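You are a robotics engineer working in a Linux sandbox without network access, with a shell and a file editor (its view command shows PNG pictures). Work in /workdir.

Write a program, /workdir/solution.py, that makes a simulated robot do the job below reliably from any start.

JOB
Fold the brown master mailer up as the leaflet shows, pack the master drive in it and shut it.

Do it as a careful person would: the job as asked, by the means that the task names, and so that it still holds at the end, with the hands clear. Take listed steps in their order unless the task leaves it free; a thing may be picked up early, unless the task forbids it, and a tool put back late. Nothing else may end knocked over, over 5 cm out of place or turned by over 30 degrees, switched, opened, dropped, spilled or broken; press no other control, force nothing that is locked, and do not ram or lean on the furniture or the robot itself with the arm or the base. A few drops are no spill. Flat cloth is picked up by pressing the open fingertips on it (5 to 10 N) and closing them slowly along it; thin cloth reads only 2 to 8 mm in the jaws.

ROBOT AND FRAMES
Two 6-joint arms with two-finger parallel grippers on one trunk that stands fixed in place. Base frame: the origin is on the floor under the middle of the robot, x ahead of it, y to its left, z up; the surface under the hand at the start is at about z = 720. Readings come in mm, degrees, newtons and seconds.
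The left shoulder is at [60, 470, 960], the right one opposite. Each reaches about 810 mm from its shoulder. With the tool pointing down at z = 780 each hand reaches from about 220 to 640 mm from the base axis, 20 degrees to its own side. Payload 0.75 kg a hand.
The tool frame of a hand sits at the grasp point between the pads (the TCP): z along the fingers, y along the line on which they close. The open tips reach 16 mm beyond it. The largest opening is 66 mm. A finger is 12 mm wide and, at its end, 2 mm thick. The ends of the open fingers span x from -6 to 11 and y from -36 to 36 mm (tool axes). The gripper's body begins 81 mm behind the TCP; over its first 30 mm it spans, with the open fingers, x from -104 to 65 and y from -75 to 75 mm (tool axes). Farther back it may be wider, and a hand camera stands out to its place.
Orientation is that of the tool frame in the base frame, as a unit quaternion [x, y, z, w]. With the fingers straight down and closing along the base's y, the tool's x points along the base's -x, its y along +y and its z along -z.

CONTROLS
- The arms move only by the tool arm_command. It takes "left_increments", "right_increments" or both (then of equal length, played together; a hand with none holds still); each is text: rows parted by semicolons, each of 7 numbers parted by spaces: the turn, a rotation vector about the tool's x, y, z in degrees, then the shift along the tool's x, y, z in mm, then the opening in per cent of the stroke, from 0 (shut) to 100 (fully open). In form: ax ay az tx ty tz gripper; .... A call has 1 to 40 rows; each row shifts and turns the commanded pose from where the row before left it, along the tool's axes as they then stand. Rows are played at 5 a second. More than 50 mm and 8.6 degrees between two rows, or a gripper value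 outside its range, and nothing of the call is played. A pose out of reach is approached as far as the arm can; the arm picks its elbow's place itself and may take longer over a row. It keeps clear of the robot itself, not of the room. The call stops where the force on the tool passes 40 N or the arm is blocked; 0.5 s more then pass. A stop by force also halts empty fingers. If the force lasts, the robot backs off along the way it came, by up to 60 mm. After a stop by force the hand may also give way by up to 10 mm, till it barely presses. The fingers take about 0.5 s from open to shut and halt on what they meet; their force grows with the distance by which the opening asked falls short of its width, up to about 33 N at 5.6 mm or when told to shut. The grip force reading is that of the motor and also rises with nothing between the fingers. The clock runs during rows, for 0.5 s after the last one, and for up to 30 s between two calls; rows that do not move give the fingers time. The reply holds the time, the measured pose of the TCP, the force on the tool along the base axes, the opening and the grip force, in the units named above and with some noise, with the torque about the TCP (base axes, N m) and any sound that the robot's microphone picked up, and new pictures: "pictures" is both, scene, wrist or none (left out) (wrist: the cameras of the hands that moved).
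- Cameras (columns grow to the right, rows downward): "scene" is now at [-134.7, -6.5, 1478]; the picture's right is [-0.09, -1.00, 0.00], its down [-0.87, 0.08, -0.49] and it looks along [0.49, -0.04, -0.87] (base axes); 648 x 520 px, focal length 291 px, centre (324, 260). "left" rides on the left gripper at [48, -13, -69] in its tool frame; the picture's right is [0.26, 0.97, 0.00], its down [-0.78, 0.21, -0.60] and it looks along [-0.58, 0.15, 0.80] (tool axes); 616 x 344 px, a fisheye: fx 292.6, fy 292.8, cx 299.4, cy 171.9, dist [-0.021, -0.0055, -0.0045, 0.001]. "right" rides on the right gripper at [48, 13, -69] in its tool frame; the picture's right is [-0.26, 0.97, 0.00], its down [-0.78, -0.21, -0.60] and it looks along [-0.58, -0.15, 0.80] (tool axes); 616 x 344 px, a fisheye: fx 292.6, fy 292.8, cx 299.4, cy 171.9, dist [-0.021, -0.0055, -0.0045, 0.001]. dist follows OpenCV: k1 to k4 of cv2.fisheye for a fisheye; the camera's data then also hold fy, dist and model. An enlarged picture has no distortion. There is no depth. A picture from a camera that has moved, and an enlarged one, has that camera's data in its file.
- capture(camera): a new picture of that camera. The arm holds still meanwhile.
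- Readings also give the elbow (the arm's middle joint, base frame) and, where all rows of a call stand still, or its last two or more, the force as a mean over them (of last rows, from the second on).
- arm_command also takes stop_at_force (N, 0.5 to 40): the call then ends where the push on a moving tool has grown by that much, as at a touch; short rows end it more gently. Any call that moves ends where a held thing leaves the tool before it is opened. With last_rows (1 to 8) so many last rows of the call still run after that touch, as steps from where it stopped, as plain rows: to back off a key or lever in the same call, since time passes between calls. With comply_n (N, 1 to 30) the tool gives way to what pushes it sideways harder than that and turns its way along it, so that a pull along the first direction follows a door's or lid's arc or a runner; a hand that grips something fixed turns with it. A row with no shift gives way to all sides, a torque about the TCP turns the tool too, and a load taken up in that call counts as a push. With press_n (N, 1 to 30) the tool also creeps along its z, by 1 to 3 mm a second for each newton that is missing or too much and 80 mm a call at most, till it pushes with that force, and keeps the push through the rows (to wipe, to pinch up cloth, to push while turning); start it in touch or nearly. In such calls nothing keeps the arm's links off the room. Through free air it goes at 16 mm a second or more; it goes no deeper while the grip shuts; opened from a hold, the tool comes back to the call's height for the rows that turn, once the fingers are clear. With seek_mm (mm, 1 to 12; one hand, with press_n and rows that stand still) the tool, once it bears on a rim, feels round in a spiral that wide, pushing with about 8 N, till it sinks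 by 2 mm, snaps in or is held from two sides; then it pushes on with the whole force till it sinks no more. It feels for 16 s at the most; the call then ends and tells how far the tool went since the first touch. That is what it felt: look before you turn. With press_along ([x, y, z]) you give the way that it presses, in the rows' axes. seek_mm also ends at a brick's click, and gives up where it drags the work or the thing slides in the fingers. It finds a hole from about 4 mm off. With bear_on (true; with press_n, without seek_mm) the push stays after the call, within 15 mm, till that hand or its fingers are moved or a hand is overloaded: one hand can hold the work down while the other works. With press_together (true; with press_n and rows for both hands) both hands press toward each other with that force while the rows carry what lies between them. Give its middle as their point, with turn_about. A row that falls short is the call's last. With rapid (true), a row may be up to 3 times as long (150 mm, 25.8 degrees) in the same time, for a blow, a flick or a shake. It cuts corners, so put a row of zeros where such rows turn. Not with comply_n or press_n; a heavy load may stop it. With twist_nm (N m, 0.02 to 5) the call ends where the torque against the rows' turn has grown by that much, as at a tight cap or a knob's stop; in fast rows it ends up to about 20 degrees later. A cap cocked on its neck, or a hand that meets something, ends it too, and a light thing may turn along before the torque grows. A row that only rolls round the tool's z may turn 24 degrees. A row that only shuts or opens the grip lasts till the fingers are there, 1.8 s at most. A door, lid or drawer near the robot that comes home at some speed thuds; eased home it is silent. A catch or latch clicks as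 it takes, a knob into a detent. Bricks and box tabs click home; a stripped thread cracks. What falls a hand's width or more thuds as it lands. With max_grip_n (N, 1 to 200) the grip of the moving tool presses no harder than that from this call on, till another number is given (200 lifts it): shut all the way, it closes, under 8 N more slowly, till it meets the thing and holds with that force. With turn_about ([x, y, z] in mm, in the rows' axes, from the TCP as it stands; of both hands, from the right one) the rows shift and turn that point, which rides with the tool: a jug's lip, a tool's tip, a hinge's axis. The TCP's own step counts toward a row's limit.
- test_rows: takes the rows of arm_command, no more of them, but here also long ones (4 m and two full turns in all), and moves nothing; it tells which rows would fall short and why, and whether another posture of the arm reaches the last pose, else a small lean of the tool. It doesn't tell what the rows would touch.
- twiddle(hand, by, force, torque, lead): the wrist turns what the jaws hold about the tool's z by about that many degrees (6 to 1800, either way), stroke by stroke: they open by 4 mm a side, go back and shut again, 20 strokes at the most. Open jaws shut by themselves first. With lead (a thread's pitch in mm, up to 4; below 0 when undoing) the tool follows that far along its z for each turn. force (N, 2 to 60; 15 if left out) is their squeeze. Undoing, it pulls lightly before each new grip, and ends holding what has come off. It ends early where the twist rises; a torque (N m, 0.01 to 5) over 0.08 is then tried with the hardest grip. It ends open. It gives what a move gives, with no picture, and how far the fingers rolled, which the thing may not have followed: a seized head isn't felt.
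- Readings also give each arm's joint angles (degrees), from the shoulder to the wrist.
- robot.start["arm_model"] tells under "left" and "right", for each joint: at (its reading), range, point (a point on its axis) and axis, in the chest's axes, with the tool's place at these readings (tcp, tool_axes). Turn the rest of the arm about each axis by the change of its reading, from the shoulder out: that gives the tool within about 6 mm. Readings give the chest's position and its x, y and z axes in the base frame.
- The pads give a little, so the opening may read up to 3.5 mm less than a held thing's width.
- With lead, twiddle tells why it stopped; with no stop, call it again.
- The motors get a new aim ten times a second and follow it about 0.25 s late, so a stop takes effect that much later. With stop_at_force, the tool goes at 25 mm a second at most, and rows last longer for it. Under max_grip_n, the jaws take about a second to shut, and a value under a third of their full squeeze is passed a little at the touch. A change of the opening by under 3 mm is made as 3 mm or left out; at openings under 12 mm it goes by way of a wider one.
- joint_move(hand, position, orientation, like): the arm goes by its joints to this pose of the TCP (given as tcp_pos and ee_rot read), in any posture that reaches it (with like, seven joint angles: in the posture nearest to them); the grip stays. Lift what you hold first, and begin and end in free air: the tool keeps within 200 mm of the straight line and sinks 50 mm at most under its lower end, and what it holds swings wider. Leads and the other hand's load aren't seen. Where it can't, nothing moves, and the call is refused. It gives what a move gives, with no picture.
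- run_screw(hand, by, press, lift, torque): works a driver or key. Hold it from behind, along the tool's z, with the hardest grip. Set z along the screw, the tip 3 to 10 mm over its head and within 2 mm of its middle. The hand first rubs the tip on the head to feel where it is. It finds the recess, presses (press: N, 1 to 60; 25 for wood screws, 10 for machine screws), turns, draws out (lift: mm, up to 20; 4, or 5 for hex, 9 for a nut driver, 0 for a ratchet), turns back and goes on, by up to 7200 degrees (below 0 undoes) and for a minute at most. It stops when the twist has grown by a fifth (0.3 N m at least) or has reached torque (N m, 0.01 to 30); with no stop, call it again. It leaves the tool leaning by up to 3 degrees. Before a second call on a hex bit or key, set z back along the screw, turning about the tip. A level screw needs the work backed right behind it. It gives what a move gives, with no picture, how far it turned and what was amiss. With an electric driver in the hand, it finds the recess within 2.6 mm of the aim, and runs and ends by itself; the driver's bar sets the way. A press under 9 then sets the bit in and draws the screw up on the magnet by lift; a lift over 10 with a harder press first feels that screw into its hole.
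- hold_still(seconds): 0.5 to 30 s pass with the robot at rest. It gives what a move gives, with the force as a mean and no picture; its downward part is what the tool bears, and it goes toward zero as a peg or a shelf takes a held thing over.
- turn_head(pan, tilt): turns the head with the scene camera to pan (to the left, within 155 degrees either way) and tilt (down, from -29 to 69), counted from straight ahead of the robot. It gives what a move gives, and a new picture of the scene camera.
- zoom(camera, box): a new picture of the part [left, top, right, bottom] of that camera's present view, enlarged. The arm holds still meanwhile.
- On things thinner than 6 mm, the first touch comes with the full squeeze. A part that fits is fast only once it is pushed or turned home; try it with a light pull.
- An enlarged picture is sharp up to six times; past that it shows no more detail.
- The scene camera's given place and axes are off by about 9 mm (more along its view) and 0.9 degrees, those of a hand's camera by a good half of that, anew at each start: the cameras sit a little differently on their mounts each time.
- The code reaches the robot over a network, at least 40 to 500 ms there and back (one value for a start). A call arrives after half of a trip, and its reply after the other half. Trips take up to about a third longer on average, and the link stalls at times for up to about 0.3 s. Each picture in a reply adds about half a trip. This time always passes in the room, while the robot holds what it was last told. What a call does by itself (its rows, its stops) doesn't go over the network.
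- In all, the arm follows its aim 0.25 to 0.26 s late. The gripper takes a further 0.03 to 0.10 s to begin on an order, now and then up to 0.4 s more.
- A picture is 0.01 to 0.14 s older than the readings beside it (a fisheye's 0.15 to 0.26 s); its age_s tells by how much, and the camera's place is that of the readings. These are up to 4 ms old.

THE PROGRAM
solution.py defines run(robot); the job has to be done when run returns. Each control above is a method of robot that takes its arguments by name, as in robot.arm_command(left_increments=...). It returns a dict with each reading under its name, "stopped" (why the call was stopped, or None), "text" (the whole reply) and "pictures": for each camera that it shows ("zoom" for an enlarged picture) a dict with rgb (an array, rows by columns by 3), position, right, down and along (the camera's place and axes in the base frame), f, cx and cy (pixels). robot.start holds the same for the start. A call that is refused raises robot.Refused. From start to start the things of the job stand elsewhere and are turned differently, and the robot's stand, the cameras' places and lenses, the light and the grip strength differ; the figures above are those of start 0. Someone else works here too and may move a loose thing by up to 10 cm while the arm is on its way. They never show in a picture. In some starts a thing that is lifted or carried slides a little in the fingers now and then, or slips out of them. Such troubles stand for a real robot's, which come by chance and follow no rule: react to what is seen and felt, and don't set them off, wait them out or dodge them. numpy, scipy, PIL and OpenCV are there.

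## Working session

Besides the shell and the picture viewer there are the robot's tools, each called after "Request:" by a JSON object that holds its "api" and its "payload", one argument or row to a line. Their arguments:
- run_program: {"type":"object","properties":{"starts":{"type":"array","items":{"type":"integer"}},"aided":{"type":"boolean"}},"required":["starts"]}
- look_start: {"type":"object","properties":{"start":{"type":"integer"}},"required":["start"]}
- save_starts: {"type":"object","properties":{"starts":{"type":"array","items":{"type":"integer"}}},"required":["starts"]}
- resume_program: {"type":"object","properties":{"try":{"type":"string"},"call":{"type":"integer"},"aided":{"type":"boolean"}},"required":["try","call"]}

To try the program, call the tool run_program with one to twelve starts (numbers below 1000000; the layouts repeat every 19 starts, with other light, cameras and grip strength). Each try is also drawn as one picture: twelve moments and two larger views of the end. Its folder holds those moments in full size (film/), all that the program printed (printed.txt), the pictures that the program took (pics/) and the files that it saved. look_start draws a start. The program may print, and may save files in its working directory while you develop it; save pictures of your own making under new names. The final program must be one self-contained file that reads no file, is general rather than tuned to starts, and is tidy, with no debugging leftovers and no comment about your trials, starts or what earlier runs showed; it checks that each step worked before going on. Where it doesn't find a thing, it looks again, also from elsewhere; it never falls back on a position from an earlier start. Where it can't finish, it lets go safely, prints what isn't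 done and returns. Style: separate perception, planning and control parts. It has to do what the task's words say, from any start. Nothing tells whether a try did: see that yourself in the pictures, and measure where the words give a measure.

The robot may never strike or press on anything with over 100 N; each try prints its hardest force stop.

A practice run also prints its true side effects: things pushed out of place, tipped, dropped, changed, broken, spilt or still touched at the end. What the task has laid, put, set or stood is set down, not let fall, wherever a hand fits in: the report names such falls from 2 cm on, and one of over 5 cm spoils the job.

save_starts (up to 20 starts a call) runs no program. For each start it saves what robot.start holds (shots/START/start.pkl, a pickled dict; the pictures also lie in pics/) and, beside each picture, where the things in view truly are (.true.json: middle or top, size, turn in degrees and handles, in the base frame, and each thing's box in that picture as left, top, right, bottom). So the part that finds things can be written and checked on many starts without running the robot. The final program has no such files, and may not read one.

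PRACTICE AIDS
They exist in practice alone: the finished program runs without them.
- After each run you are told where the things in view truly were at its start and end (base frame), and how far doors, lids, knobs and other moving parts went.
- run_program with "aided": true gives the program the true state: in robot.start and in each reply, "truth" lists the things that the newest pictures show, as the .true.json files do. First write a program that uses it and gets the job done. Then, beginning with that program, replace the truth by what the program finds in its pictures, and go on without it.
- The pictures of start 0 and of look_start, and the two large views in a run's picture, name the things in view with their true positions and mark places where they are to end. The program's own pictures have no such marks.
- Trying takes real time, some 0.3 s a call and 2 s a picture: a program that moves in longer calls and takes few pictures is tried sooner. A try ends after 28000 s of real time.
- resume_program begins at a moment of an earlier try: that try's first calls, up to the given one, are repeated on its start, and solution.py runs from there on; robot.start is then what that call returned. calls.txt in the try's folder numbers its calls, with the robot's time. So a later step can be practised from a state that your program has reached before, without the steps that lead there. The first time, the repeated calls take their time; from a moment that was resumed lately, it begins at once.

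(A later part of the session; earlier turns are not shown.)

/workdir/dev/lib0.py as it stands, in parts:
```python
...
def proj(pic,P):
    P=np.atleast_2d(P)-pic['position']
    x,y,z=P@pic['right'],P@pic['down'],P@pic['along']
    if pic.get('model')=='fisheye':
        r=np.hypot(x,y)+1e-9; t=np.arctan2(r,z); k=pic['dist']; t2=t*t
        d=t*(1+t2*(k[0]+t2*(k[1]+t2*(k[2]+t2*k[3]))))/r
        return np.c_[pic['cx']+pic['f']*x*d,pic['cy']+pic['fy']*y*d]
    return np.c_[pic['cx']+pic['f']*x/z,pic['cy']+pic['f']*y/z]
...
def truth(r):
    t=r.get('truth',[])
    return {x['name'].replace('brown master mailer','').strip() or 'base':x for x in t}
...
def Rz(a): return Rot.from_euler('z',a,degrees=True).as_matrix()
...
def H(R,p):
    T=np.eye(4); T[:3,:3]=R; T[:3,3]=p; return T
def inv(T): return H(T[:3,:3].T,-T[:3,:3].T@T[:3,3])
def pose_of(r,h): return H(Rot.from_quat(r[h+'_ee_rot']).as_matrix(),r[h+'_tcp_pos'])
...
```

View /workdir/pics/lay.png

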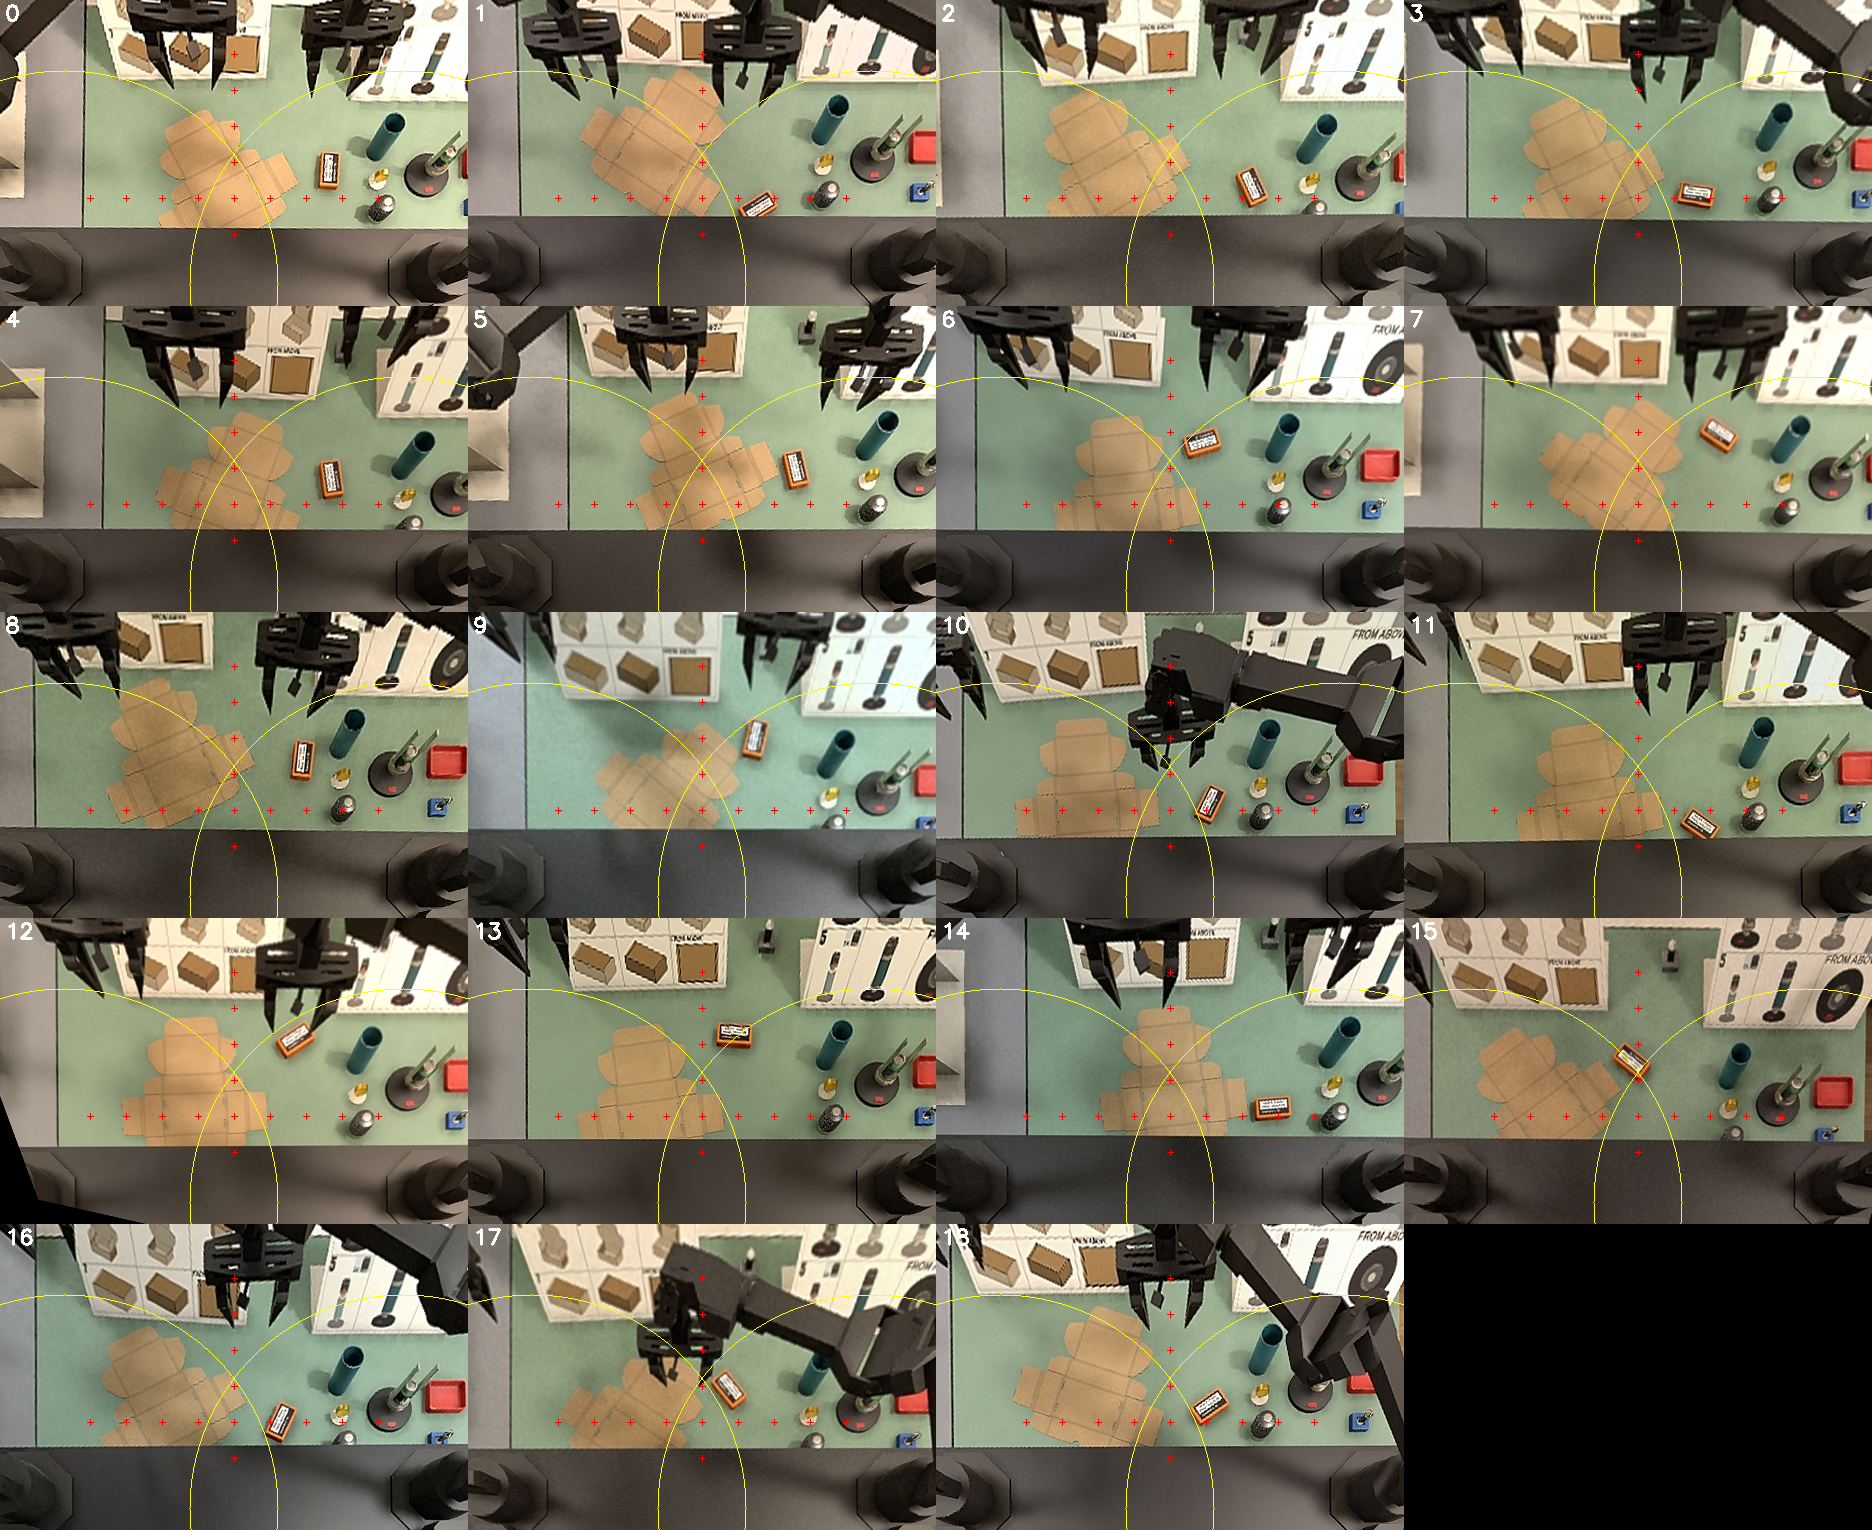

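```bash
cd /workdir; cat > dev/kin.py <<'E'
# ideal kinematics
def _rot(ax,a):
    return Rot.from_rotvec(np.asarray(ax,float)*a).as_matrix()
class Kin:
    def __init__(s,model,chest=(0,0,960)):
        idx=[0,1,3,4,5,6]; s.idx=idx
        s.q0=np.radians(np.array(model['at'])[idx]); s.pt=np.array(model['point'])[idx]+chest
        s.ax=np.array(model['axis'])[idx]; s.ax/=np.linalg.norm(s.ax,axis=1)[:,None]
        s.lim=np.radians(np.array(model['range'])[idx])
        R=np.array(model['tool_axes']).T; u,_,v=np.linalg.svd(R)
        s.T0=H(u@v,np.array(model['tcp'])+chest)
    def fk(s,q,jac=False):
        T=np.eye(4); A=[];P=[]
        for i in range(6):
            A.append(T[:3,:3]@s.ax[i]); P.append(T[:3,:3]@s.pt[i]+T[:3,3])
            R=_rot(s.ax[i],q[i]-s.q0[i]); T=T@H(R,s.pt[i]-R@s.pt[i])
        T=T@s.T0
        if not jac: return T
        A=np.array(A);P=np.array(P)
        return T,np.vstack([np.cross(A,T[:3,3]-P).T,A.T]),P
    def ik(s,T,q):
        q=np.array(q,float)
        for i in range(60):
            F,J,_=s.fk(q,True)
            e=np.r_[T[:3,3]-F[:3,3],200*Rot.from_matrix(T[:3,:3]@F[:3,:3].T).as_rotvec()]
            if np.abs(e).max()<1e-3: break
            J=J*np.array([1,1,1,200,200,200])[:,None]
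            d=np.linalg.solve(J.T@J+np.eye(6)*4,J.T@e); q+=d*min(1,.3/np.abs(d).max())
        return q,np.abs(e).max()
E
cat > dev/an1.py <<'E'
exec(open('dev/lib0.py').read()); exec(open('dev/kin.py').read())
np.set_printoptions(precision=2)
for run in ['004_start5','004_start12']:
  L=pickle.load(open(f'runs/{run}/log.pkl','rb'))
  st=L[0][1]
  for h in ['left','right']:
    K=Kin(st['arm_model'][h]); prev=None; rows=[]; fe=[]
    for tag,r in L[1:]:
        if not tag.endswith(h): continue
        qm=np.radians(np.array(r[h+'_joint angles'])[K.idx]); M=pose_of(r,h)
        F=K.fk(qm); fe.append(np.r_[F[:3,3]-M[:3,3],np.degrees(Rot.from_matrix(F[:3,:3]@M[:3,:3].T).as_rotvec())])
        qm,_=K.ik(M,qm)
        qc,e=K.ik(r['cmd'][h],qm)
        if prev is not None and e<.1: rows.append(np.degrees(np.r_[qc-qm,qm-prev,qm]).tolist()+r[h+'_wrist_force']+r[h+'_wrist_torque'])
        prev=qm
    if not rows: continue
    rows=np.array(rows); print(run,h,len(rows),'fk err',np.mean(fe,0),np.std(fe,0))
    for j in range(6):
        p=rows[:,6+j]>.3; n=rows[:,6+j]<-.3
        print(j,'pos %.2f +- %.2f (%d)  neg %.2f +- %.2f (%d)'%(np.median(rows[p,j]),rows[p,j].std(),p.sum(),np.median(rows[n,j]),rows[n,j].std(),n.sum()))
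    if run=='004_start5' and h=='left': print(rows[:40,:12])
E
python3 dev/an1.py
```

```text
004_start5 left 50 fk err [-0.07 -0.03  0.04  0.   -0.01  0.01] [0.31 0.27 0.29 0.06 0.06 0.07]
0 pos -2.23 +- 1.37 (19)  neg -0.99 +- 1.38 (18)
1 pos 14.35 +- 2.72 (15)  neg 12.40 +- 3.05 (19)
2 pos -21.62 +- 6.35 (24)  neg -23.58 +- 6.12 (18)
3 pos 0.73 +- 3.34 (12)  neg 1.18 +- 2.68 (12)
4 pos 7.97 +- 3.53 (19)  neg 7.07 +- 3.67 (23)
5 pos -1.95 +- 4.05 (20)  neg 0.93 +- 4.50 (24)
[[   0.47    9.57  -18.53    0.05    7.07    0.9    -6.73  -21.94   37.88   -0.01  -15.34  -30.51]
 [   0.55   11.07  -20.25    0.06    7.9     1.24    0.55   -0.12   -0.64   -0.01    0.14    0.3 ]
 [   0.47    9.92  -18.33    0.04    6.76    1.07   -0.66    0.15    0.65    0.02   -0.44   -0.56]
 [   0.5     9.38  -18.18    0.07    7.16    1.18   -0.95   -0.61    0.46   -0.03    0.14   -1.04]
 [   0.69    9.24  -17.72    0.06    6.59    1.53    1.     -0.75    2.66    0.01   -1.65    0.84]
 [   0.55   11.89  -20.86    0.05    8.2     1.4    -0.03    1.19   -6.45    0.01    4.13   -0.04]
 [  -1.01   13.97  -24.04   -0.24    8.07    0.96   -5.87  -44.85   84.52   -4.76  -46.91  -78.08]
 [  -0.7    14.04  -24.01   -0.41    8.4     1.47   -1.63   -1.15    1.23    0.14   -0.35   -1.83]
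 [  -0.99   15.24  -25.46   -0.47    8.84    1.25    3.25   -0.09   -3.04    0.01    2.55    3.6 ]
 [  -1.03   15.74  -24.76   -0.35    8.64    1.08   -1.07    0.21    0.93   -0.06   -1.98   -1.24]
 [  -0.97   13.75  -23.49   -0.26    8.05    1.1    -1.02   -0.15    2.79   -0.04   -1.21   -1.23]
 [  -0.81   15.75  -25.66   -0.35    9.17    1.38    0.72    0.12   -2.46    0.01    1.27    0.94]
 [  -1.12   22.85  -44.87   -0.64   18.82    5.91   -0.03   -3.03    5.36    0.14   -2.15   -0.63]
 [  -2.52   12.86  -21.65    0.9     6.57   -2.67    8.3   -19.98   32.86  -21.14  -32.14  -26.48]
 [  -2.5    13.14  -22.06    0.85    6.97   -2.13    0.48   -0.62    0.24   -0.15    0.14    0.05]
 [  -2.66   14.83  -23.39    1.24    7.3    -2.66    0.04    0.02   -2.49   -0.26    1.77    0.26]
 [  -2.83   14.41  -22.2     1.46    7.07   -3.14    0.89    0.7     1.52   -0.65   -2.73    1.55]
 [  -2.88   12.59  -20.83    1.67    6.16   -3.15   -1.61   -1.52    5.18    0.4    -2.35   -1.89]
 [  -2.64   14.87  -24.04    1.16    7.97   -2.66    1.32    2.71   -7.99    0.07    4.45    1.09]
 [  -1.19   12.34  -19.41   -0.21    5.39    0.62  -11.25   -6.84   17.67    8.85   -6.72   71.2 ]
 [  -0.75   13.67  -20.92   -0.76    6.34    1.16   -2.29    0.86   -1.18    1.24   -0.31   -2.81]
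 [  -0.75   12.37  -19.37   -0.95    5.65    1.1     2.02   -1.02    1.16   -0.58    0.16    2.56]
 [  -1.06   13.27  -19.42   -0.63    5.64    0.78    0.03    0.64    1.02    0.04   -2.46   -0.36]
 [  -1.04   13.42  -20.8    -0.94    6.55    1.09   -0.2     0.94   -1.64    0.19    1.02   -0.29]
 [  -0.77   12.32  -19.2    -0.8     5.57    1.16   -1.55   -2.64    1.64    0.32    1.59   -1.63]
 [   0.82   14.1   -22.86   -1.71    5.66    5.8    -8.6     8.37  -13.31   29.84   26.19 -163.37]
 [   0.67   13.73  -21.6    -1.53    5.1     5.86    0.61    0.65    1.23    0.58   -1.96   -1.42]
 [   0.44   13.3   -23.26   -1.54    5.81    6.09    0.01   -0.12   -2.7    -1.19    3.45    2.6 ]
 [   0.47   14.96  -25.06   -1.79    6.6     6.73    1.14    2.85   -4.32    0.06   -0.04    1.27]
 [   0.35   12.4   -21.01   -1.28    4.88    5.37   -1.06   -4.9     9.49    0.74   -2.72   -3.29]
 [   0.62   14.7   -23.84   -1.51    6.15    6.1    -0.05    1.38   -7.05   -1.15    3.75    3.21]
 [   0.63   14.67  -23.72   -1.49    6.08    6.05   -0.01    0.03   -0.11   -0.02    0.07    0.05]
 [  -2.23   19.4   -35.5     0.71   14.94   -1.97   19.26   14.06  -20.12  -37.81  -11.88  185.64]
 [  -2.25   23.28  -43.57    0.86   19.03   -2.21   -0.9     3.39   -5.73    0.14    2.4    -0.96]
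 [  -2.15   18.94  -37.32    0.59   15.93   -1.93    0.75   -0.07    2.34    0.03   -1.07    0.75]
 [  -2.22   17.04  -33.55    0.49   14.05   -2.05    0.63   -0.86    3.29   -0.1    -2.38    0.89]
 [  -2.25   17.46  -35.07    0.54   14.91   -2.13   -0.03   -0.52    0.24   -0.01    0.51   -0.04]
 [  -2.48   18.28  -36.4     0.57   15.31   -2.25   -0.1    -0.29   -1.58    0.09    1.98   -0.33]
 [  -3.36   12.2   -22.06    6.9     7.67   -8.5     3.97  -12.86   25.92   -6.95  -38.14  -75.53]
 [  -3.28   12.2   -22.6     6.82    8.02   -8.71    1.34   -0.13    0.08   -1.95    0.32    3.18]]
004_start5 right 61 fk err [ 0.   -0.04 -0.05 -0.01  0.01  0.  ] [0.32 0.27 0.39 0.06 0.07 0.06]
0 pos 0.14 +- 1.69 (24)  neg -0.16 +- 2.09 (22)
1 pos 1.64 +- 4.43 (16)  neg -0.17 +- 5.18 (19)
2 pos -3.87 +- 10.55 (31)  neg -5.21 +- 10.14 (22)
3 pos 0.62 +- 45.36 (12)  neg 0.16 +- 47.74 (14)
4 pos 2.47 +- 5.80 (22)  neg 2.06 +- 6.69 (27)
5 pos -0.12 +- 37.93 (27)  neg -1.47 +- 37.84 (22)
004_start12 left 88 fk err [-0.06  0.01 -0.    0.    0.01 -0.  ] [0.25 0.23 0.3  0.06 0.06 0.07]
0 pos 0.01 +- 0.12 (32)  neg -0.24 +- 0.16 (29)
1 pos -0.28 +- 0.19 (31)  neg -1.92 +- 0.24 (28)
2 pos -0.01 +- 0.20 (33)  neg -0.90 +- 0.31 (38)
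3 pos 0.28 +- 0.61 (18)  neg -0.02 +- 0.36 (15)
4 pos 0.35 +- 0.23 (41)  neg -0.07 +- 0.22 (32)
5 pos -0.07 +- 0.36 (34)  neg -0.43 +- 0.50 (32)
```

```bash
cd /workdir; cat > dev/an2.py <<'E'
exec(open('dev/lib0.py').read()); exec(open('dev/kin.py').read())
np.set_printoptions(precision=2)
L=pickle.load(open(f'runs/004_start12/log.pkl','rb'))
st=L[0][1]; h='left'
K=Kin(st['arm_model'][h]); prev=None; rows=[]
for tag,r in L[1:]:
    if not tag.endswith(h): continue
    qm=np.radians(np.array(r[h+'_joint angles'])[K.idx]); M=pose_of(r,h)
    qm,_=K.ik(M,qm); qc,e=K.ik(r['cmd'][h],qm)
    F,J,P=K.fk(qm,True)
    tau=(J.T@np.r_[np.array(r[h+'_wrist_force'])*1e-3,r[h+'_wrist_torque']])
    rad=lambda p:np.hypot(*(p-P[0])[:2])
    if prev is not None:
        print(tag[:3],np.degrees(qc-qm),np.degrees(qm-prev)[:3],tau[:3],'%4.0f %4.0f %4.0f'%(rad(P[2]),rad(P[4]),rad(F[:3,3])), '%.1f'%(r['time']-tp), r['stopped'] or '')
    prev=qm; tp=r['time']
print(r['text'])
E
python3 dev/an2.py | head -70; python3 - <<'E'
import pickle
L=pickle.load(open('/workdir/runs/004_start5/log.pkl','rb'))
keys=set()
for t,r in L: keys|=set(r)
print(keys)
for t,r in L[1:8]: print(t,[l for l in r['text'].split('\n') if not l.startswith(('left_','right_','chest','head'))])
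E
```

```text
rnd [-0.05 -0.16 -1.11  0.04  0.03 -0.13] [-1.09  0.62 -0.39] [0.61 0.82 1.54]  247  538  533 1.4 
rnd [ 0.19 -0.85 -0.88  0.02  0.33  0.11] [ 0.06  0.01 -0.44] [-0.35  0.93  1.14]  247  538  533 1.1 
rnd [ 0.18 -1.31 -0.12 -0.02 -0.12  0.12] [ 0.33 -0.01  1.95] [ 0.14 -0.99 -1.49]  247  536  530 1.2 
rnd [ 0.04 -0.42 -1.45  0.02  0.63  0.19] [ 0.86  0.01 -2.69] [-0.56  0.89  1.29]  247  539  535 1.2 
rnd [-0.2  -0.23 -0.37 -0.02  0.02 -0.04] [-0.02  0.39  0.28] [ 0.2  -0.25 -0.18]  248  539  537 1.2 
pic [-0.2  -0.34 -0.42 -0.02  0.2  -0.04] [-0.    0.12  0.06] [-0.42 -0.89 -0.32]  249  540  538 1.0 
pic [-0.24 -2.23  0.16 -0.02 -0.46 -0.38] [-0.77 -3.81 13.08] [ 0.31 -0.01 -1.34]  236  512  503 1.9 
rnd [ 0.1  -0.49 -0.6   0.02 -0.13 -0.19] [ 0.42  4.72 -7.73] [0.03 0.43 1.16]  252  533  528 1.7 
rnd [-0.22 -2.38  0.33 -0.04 -0.47 -0.35] [-0.04 -4.29  6.66] [-0.3  -0.48 -1.63]  238  514  506 1.4 
rnd [-0.17 -2.16  0.12 -0.04 -0.41 -0.43] [-1.94 -2.35  6.55] [-0.48  0.3  -1.25]  230  497  488 1.4 
rnd [ 0.14 -2.2  -0.2   0.02  0.03 -0.12] [ 0.23 -1.76  0.23] [-0.27  0.88 -0.33]  223  494  486 1.2 
rnd [ 0.12 -0.23 -1.12  0.04  0.13 -0.17] [ 0.73  4.28 -6.16] [-0.46  0.55  1.35]  238  513  509 1.7 
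pic [-0.18 -1.94  0.33 -0.04 -0.57 -0.47] [ -8.06 -17.16  27.36] [ 0.37  0.25 -1.08]  171  421  413 1.8 
rnd [ 0.07 -0.87 -0.64 -0.08 -0.05  0.06] [ 0.62 -0.08 -0.45] [ 0.32 -0.11 -0.23]  171  422  416 1.4 
rnd [-0.07 -1.26 -0.13 -0.01 -0.06 -0.12] [-0.85 -0.07  1.09] [ 0.31  0.31 -0.73]  171  419  413 1.0 
rnd [-0.22 -1.7  -0.18 -0.07  0.21 -0.23] [-1.05 -0.65  0.16] [ 0.42  0.36 -0.89]  168  417  411 1.2 
rnd [ 0.2  -1.86  0.   -0.06 -0.06  0.18] [ 0.97 -0.35  2.34] [ 0.05  0.32 -0.96]  166  410  403 1.3 
rnd [ 0.14 -0.32 -0.72 -0.01  0.32  0.09] [ 0.14  0.76 -5.9 ] [-0.28  0.26  1.06]  169  428  425 1.3 
pic [ 0.01 -0.07 -1.18  0.06  0.45 -0.12] [ 10.2   15.14 -18.44] [0.18 0.42 1.18]  230  497  494 3.5 
rnd [ 0.08 -0.08 -1.29  0.08  0.44 -0.16] [ 0.27  2.5  -2.44] [0.23 0.33 1.28]  239  505  502 1.4 
rnd [-0.2  -2.12 -0.23  0.03  0.49 -0.46] [ 0.04  0.19 -0.14] [ 0.13  0.13 -1.33]  239  506  499 1.2 
rnd [ 0.   -0.23 -1.32  0.05  0.74 -0.22] [ 0.01  0.31 -3.05] [0.08 0.77 1.51]  240  513  510 1.2 
rnd [-0.2  -0.97 -0.24  0.05 -0.07 -0.58] [-0.96  0.12  2.09] [-0.24 -0.13 -0.63]  241  508  504 1.2 
rnd [-0.13 -1.98 -0.32  0.07  0.44 -0.52] [ 0.   -1.54  1.6 ] [-0.35  0.02 -1.24]  236  503  496 1.2 
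pic [-0.14 -1.92 -0.41  0.07  0.48 -0.52] [ 0.01 -0.06  0.09] [-0.27  0.26 -1.11]  235  503  496 1.0 
pic [-0.25 -0.14 -1.4   0.46  0.81  0.09] [ -4.07   6.12 -18.25] [0.54 0.13 1.09]  255  545  506 1.6 
rnd [-0.07 -0.82 -1.46  0.24  0.85  0.19] [ 1.73  0.04 -0.31] [-0.18  0.11  0.61]  255  545  506 1.4 
rnd [-0.16 -0.09 -1.48 -0.13  0.7  -0.3 ] [-1.93  2.07 -3.67] [-0.15  0.7   1.53]  261  553  514 1.4 
rnd [-0.18 -2.14 -0.39 -0.07  0.21 -0.08] [-0.47 -0.73  2.57] [-0.19 -0.33 -1.69]  259  549  505 1.3 
rnd [ 0.18 -0.88 -0.81 -0.01  0.17  0.09] [0.11 0.03 0.02] [ 0.26 -0.33 -0.16]  259  549  508 1.4 
rnd [ 0.18  0.07 -1.96  0.18  1.    0.22] [ 0.69  4.5  -9.38] [0.46 0.48 1.31]  271  566  528 1.4 
pic [-0.28 -1.76 -0.09  0.47 -0.06 -0.59] [ -7.8  -29.23  53.7 ] [ 0.23  0.54 -0.77]  167  414  401 2.6 
rnd [-0.48 -1.65 -0.25  0.31  0.4  -0.67] [-1.5  -0.91  0.68] [-0.3   0.12 -1.19]  163  411  399 1.4 
rnd [-0.1  -1.51 -1.14  0.3   0.44 -0.22] [ 3.43 -0.27 -1.66] [0.22 1.   0.38]  162  415  402 1.6 
rnd [-0.41 -0.18 -0.28  0.37  0.01 -0.51] [-1.08  0.02  0.18] [-0.27 -0.46 -0.45]  162  415  407 1.2 
rnd [-0.4  -1.62 -0.21  0.38 -0.   -0.54] [-1.37 -0.03  2.55] [ 0.19  0.21 -0.95]  162  407  394 1.2 
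rnd [-0.08 -0.35 -0.76  0.31  0.38 -0.19] [ 0.95  0.07 -2.5 ] [0.18 0.31 1.04]  162  415  406 1.2 
pic [ 0.23 -0.06 -1.28  0.15  0.53  0.26] [  2.23  15.22 -21.82] [0.15 0.34 1.14]  224  494  488 1.6 
rnd [-0.21 -0.49 -0.71  0.04  0.18 -0.2 ] [-0.69  5.68 -7.94] [ 0.22 -0.25  0.9 ]  244  519  511 1.5 
rnd [-0.14 -2.29  0.08  0.37 -0.04 -0.03] [ 1.23 -1.36  3.71] [-0.52 -0.16 -1.43]  239  509  498 1.3 
rnd [-0.42 -2.28  0.16  0.36 -0.04 -0.45] [-0.02 -2.81  4.85] [-0.21  0.34 -0.9 ]  230  494  484 1.2 
rnd [-0.34 -0.42 -0.7   0.34  0.32 -0.23] [-0.03  0.04 -1.77] [0.06 0.14 0.84]  230  499  492 1.0 
rnd [-0.06 -0.88 -0.99  0.17  0.33 -0.1 ] [ 0.71  0.06 -0.58] [-0.45  0.1   0.52]  230  500  493 1.3 
pic [-0.06 -0.91 -0.9   0.18  0.27 -0.13] [ 0.01  0.02 -0.08] [0.65 0.44 0.8 ]  230  500  493 1.0 
pic [ 0.05 -1.83  0.13 -0.26 -0.37 -0.21] [  7.48 -19.8   31.26] [ 0.    0.96 -0.27]  148  387  446 2.4 
rnd [ 0.14 -1.73 -0.18 -0.41  0.1   0.39] [ 0.55 -0.6   0.19] [-0.13  0.34 -0.55]  146  386  446 1.1 
rnd [ 0.08 -0.43 -0.93 -0.26  0.33  0.16] [ 0.   -0.05 -2.06] [-0.07 -0.02  1.03]  145  392  454 1.2 
rnd [ 0.16 -0.28 -0.05 -0.42 -0.28  0.42] [0.79 0.72 1.36] [-0.46 -0.67 -0.63]  149  389  453 1.3 
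rnd [-0.27 -1.63 -0.18  0.1  -0.23 -0.28] [-1.9  -1.18  4.77] [-0.09  0.14 -0.79]  143  372  431 1.4 
rnd [ 0.06 -0.22 -1.06 -0.18  0.35  0.08] [ 1.98  2.07 -7.16] [0.11 0.06 0.99]  153  398  460 1.7 
pic [-0.24 -1.57  0.04 -0.01 -0.19  0.13] [-13.2   -4.39  14.32] [-0.32  0.3  -0.78]  132  343  390 3.2 
rnd [-0.27 -0.19 -0.79  0.25  0.28 -0.36] [-2.13  1.08 -1.7 ] [-0.05 -0.03  0.74]  137  351  400 1.4 
rnd [ 0.12 -1.56  0.08 -0.16 -0.01  0.25] [ 1.98 -1.28  1.7 ] [-0.28  0.56 -0.56]  131  343  390 1.4 
rnd [-0.29 -0.25  0.03  0.36 -0.23 -0.43] [0.04 0.84 0.93] [ 0.12 -0.5  -0.63]  135  341  391 1.2 
rnd [-0.32 -0.3  -0.7   0.24  0.3  -0.4 ] [ 0.    0.84 -1.79] [0.05 0.05 0.96]  139  348  398 1.2 
rnd [-0.44 -1.51 -0.12  0.32  0.44 -0.53] [-1.83 -2.64  1.58] [ 0.18  0.34 -0.67]  126  339  387 1.5 
pic [-0.02 -0.42 -0.69 -0.2   0.44 -0.51] [ -7.96   9.09 -14.52] [ 0.05 -0.02  0.83]  169  401  398 4.4 
rnd [ 0.05 -0.25 -0.21  0.31  0.12 -0.27] [0.38 0.6  1.66] [ 0.05 -0.76 -0.35]  171  396  394 1.4 
rnd [-0.07 -1.77 -0.86 -0.11  0.53 -0.1 ] [ 0.05  0.03 -2.92] [-0.01  1.1   0.47]  172  406  399 1.4 
rnd [-0.12 -0.39 -0.7   0.38  0.04 -0.22] [ 1.82  2.41 -4.12] [0.58 0.34 1.17]  182  422  420 1.4 
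rnd [-0.36 -1.73  0.03  0.3  -0.01 -0.44] [-1.99 -4.5   8.96] [-0.44  0.2  -0.77]  162  387  381 1.9 
rnd [-0.12 -0.4  -0.79 -0.02  0.5  -0.1 ] [ 0.59  1.03 -6.69] [0.34 0.12 0.88]  167  410  408 1.6 
pic [-0.12 -0.44 -0.71 -0.01  0.47 -0.13] [ 0.01  0.03 -0.08] [0.47 0.11 0.99]  167  411  408 1.0 
pic [-0.06 -0.59 -0.76  0.01  0.38 -0.08] [ 20.97  11.11 -14.83] [0.09 0.34 1.41]  213  468  509 4.8 
rnd [-0.37 -0.6  -0.73  0.43  0.28 -0.47] [-0.71  3.13 -5.16] [0.06 0.1  1.12]  225  485  526 1.4 
rnd [ 0.02 -2.32  0.14  0.06 -0.19  0.02] [0.59 0.04 2.11] [-0.58  0.44 -0.95]  225  479  516 1.2 
rnd [-0.08 -2.   -0.02  0.02 -0.24 -0.06] [ 0.73 -1.02  3.31] [ 0.12  0.25 -1.29]  221  469  506 1.3 
rnd [-0.19 -2.17 -0.68  0.17  0.25 -0.38] [ 0.04 -0.4   0.01] [0.08 0.91 0.2 ]  220  468  504 1.0 
rnd [-0.47 -2.21 -0.61  0.42  0.12 -0.66] [-0.11 -0.38 -1.47] [0.31 1.31 0.66]  218  472  508 1.3 
pic [-0.31 -1.97  0.19  1.21 -0.35 -1.05] [  3.08 -11.63  24.02] [ 0.06  1.12 -0.05]  171  384  500 3.2 
{'right_opening', 'left_elbow', 'left_tcp_pos', 'left hand out of reach, approached as far as the arm can', 'right_ee_rot', 'right_wrist_torque', 'arm_model', 'right_grasp_force', "left joints allow a turn about the tool's z of", 'right_joint angles', 'cmd', 'text', 'left_ee_rot', 'right_elbow', 'left_wrist_torque', "right joints allow a turn about the tool's z of", 'left_wrist_force', 'right_wrist_force', 'chest position', 'truth', 'left_opening', 'head pan, tilt', 'chest axes', 'time', 'left_joint angles', 'stopped', 'left_mean force', 'pictures', 'right hand out of reach, approached as far as the arm can', 'right_tcp_pos', 'left_grasp_force', 'right_mean force'}
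jm ['time: 2.0']
jm ['time: 3.3']
jm ['time: 5.5']
pic_left ['time: 6.6', 'left hand out of reach, approached as far as the arm can: row 2 (row 2: the arm is stretched; short by 9.0 mm and 0.0 degrees)', "left joints allow a turn about the tool's z of: [230.0, -110.0]"]
rnd_left ['time: 7.8', "left joints allow a turn about the tool's z of: [230.0, -110.0]"]
rnd_left ['time: 8.7', "left joints allow a turn about the tool's z of: [230.0, -110.0]"]
rnd_left ['time: 9.8', "left joints allow a turn about the tool's z of: [230.0, -110.0]"]Exception ignored on flushing sys.stdout:
BrokenPipeError: [Errno 32] Broken pipe
```

```bash
cd /workdir; cat > dev/fit0.py <<'E'
exec(open('dev/lib0.py').read())
from scipy.optimize import least_squares
from scipy.ndimage import map_coordinates
# right half outline, counter-clockwise, from the front notch
HALF=[(0,-99),(5,-100.5),(8.6,-104),(10.2,-109.5),(84.8,-109.5),(84.8,-107.5),(106,-105.8),(135.6,-91.5),(135.6,-63),(132,-59.6),None,
 (140,-58),(140,-54.5),(197,-51.3),(197,-41),(200,-39),(200,-21),(197,-19),(197,19),(200,21),(200,39),(197,41),(197,51.3),(140,54.5),(140,58),None,
 (132,59.6),(135.6,63),(135.6,91.5),(111,105.8),(84.8,107.5),None,(88,116),(101,130),(111,144),(119.5,160),(119.5,198),(77,213),(77,219.2),(71.5,219.2),(71.5,245),(69,254),(62,262),(52,265),(0,265)]
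def segs(half):
    S=[]
    for sg in (1,-1):
        for i in range(len(half)-1):
            a,b=half[i],half[i+1]
            if a is None or b is None: continue
            a=np.array([a[0]*sg,a[1]]);b=np.array([b[0]*sg,b[1]])
            S.append((a,b,i) if sg>0 else (b,a,i))
    return S
def samples(step=3):
    P=[];D=[];I=[]
    for a,b,i in segs(HALF):
        l=np.linalg.norm(b-a)
        if l<6: continue
        for t in np.arange(2,l-1.5,step): P.append(a+(b-a)*t/l); D.append((b-a)/l); I.append(i)
    return np.array(P),np.array(D),np.array(I)
def brown(rgb):
    f=rgb.astype(np.float32)+4
    return np.log(f[...,0]/f[...,1])
def moved(pic,x,about):
    R=Rot.from_rotvec(x[3:]/300).as_matrix(); p=dict(pic)
    p['position']=about+R@(pic['position']-about)+x[:3]
    for k in ('right','down','along'): p[k]=R@pic[k]
    return p
def mailer_T(r):
    T=truth(r); c=np.array(T['base']['centre']); return H(Rz(T['base']['yaw']),[c[0],c[1],720])
def mask(pic):
    rgb=cv2.GaussianBlur(pic['rgb'],(0,0),.7); b=brown(rgb); v=rgb.astype(np.float32).sum(2)
    return b,v
def fitcam(pics,TM,about,x0=None,ranges=(30,20,12,6,3,3),th=3):
    P,D,I=samples(); N=np.c_[D[:,1],-D[:,0]]
    w=lambda A,z:np.c_[A,np.full(len(A),z)]@TM[:3,:3].T+TM[:3,3]
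    x=np.zeros(6) if x0 is None else x0.copy()
    M=[mask(p) for p in pics]
    for rg in ranges:
        obs=[]
        for pic,(b,v) in zip(pics,M):
            pc=moved(pic,x,about)
            camm=inv(TM)[:3]@np.r_[pc['position'],1]
            W=w(P,th)
            q=proj(pc,W); t=proj(pc,w(P+D*.5,th))-q; t/=np.linalg.norm(t,axis=1)[:,None]
            n=np.c_[t[:,1],-t[:,0]]; n*=np.sign(((proj(pc,w(P+N*.5,th))-q)*n).sum(1))[:,None]
            facing=((camm[:2]-P)*N).sum(1)>0
            W[facing]=w(P[facing],0); q=proj(pc,W)
            s=np.arange(-rg-3,rg+3.1,.5); Q=q[:,None]+n[:,None]*s[None,:,None]
            B=map_coordinates(b,[Q[...,1]-.5,Q[...,0]-.5],order=1,cval=np.nan); V=map_coordinates(v,[Q[...,1]-.5,Q[...,0]-.5],order=1,cval=0)
            sc=B[:,:-12]-B[:,12:]; ok=(B[:,:-12]>.12)&(B[:,12:]<.03)&(V[:,:-12]>150)&(V[:,12:]>120)
            g=(B[:,5:-7]-B[:,7:-5])*ok; g=np.nan_to_num(g)
            k=g.argmax(1); good=g.max(1)>.02
            e=np.zeros(len(k))
            for j in np.where(good)[0]:
                seg=B[j,k[j]:k[j]+13]; fr=np.clip((seg-seg[-1])/(seg[0]-seg[-1]),0,1); e[j]=s[k[j]]+.5*(fr.sum()-.5)
            obs.append((pic,W[good],n[good],(q+n*e[:,None])[good],I[good],facing[good],P[good],N[good]))
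        def res(x): return np.concatenate([((proj(moved(pic,x,about),W)-q)*n).sum(1) for pic,W,n,q,*_ in obs]+[x*.01])
        x=least_squares(res,x,loss='cauchy',f_scale=max(.7,rg/5)).x
    r=res(x)[:-6]
    return x,r,obs
def overlay(pic,TM,sc=1):
    im=cv2.resize(pic['rgb'],None,fx=sc,fy=sc,interpolation=cv2.INTER_CUBIC)
    for a,b,i in segs(HALF):
        A=np.linspace(a,b,8); q=proj(pic,np.c_[A,np.full(8,3)]@TM[:3,:3].T+TM[:3,3])*sc-.5
        cv2.polylines(im,[(q*16).astype(np.int32)],False,(255,0,255),1,cv2.LINE_AA,4)
    return im
E
cat > dev/an3.py <<'E'
exec(open('dev/fit0.py').read())
np.set_printoptions(precision=2)
L=pickle.load(open('runs/003_start8/log.pkl','rb'))
TM=mailer_T(L[0][1]); pics=[r['pictures']['zoom'] for t,r in L if t=='z']
x,r,obs=fitcam(pics,TM,pics[0]['position'],ranges=(60,40,20,10,5,5))
print(x,np.median(np.abs(r)),len(r))
S=3
us=np.arange(-230,230,1/S); vs=np.arange(290,-140,-1/S)
U,V=np.meshgrid(us+.5/S,vs-.5/S)
P=np.stack([U,V,U*0+3],-1).reshape(-1,3)@TM[:3,:3].T+TM[:3,3]
out=np.zeros(U.shape+(3,),np.uint8)
for pic in pics:
    q=proj(moved(pic,x,pic['position']),P).reshape(U.shape+(2,)).astype(np.float32)
    im=cv2.remap(pic['rgb'],q[...,0]-.5,q[...,1]-.5,cv2.INTER_CUBIC)
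    m=(q[...,0]>2)&(q[...,0]<646)&(q[...,1]>2)&(q[...,1]<518)
    out[m]=im[m]
cv2.imwrite('pics/rect0.png',out[...,::-1])
px=lambda a:(int(((a[0]+230)*S-.5)*16),int(((290-a[1])*S-.5)*16))
for a,b,i in segs(HALF): cv2.line(out,px(a),px(b),(255,0,255),1,cv2.LINE_AA,4)
for u in (84.8,88.3,141.2,148.1,77):
    for sg in (1,-1):
        for v in (-83,0,83,160): cv2.line(out,px((u*sg,v-3)),px((u*sg,v+3)),(0,0,255),1,cv2.LINE_AA,4)
for v in (-56.5,56.5,109.6,219.2): cv2.line(out,px((-10,v)),px((10,v)),(0,0,255),1,cv2.LINE_AA,4)
cv2.imwrite('pics/rect.png',out[...,::-1])
E
python3 dev/an3.py
```

```text
[ -2.53  -9.11 -15.12  -0.45   2.93   2.33] 0.7176415813894166 1359
```

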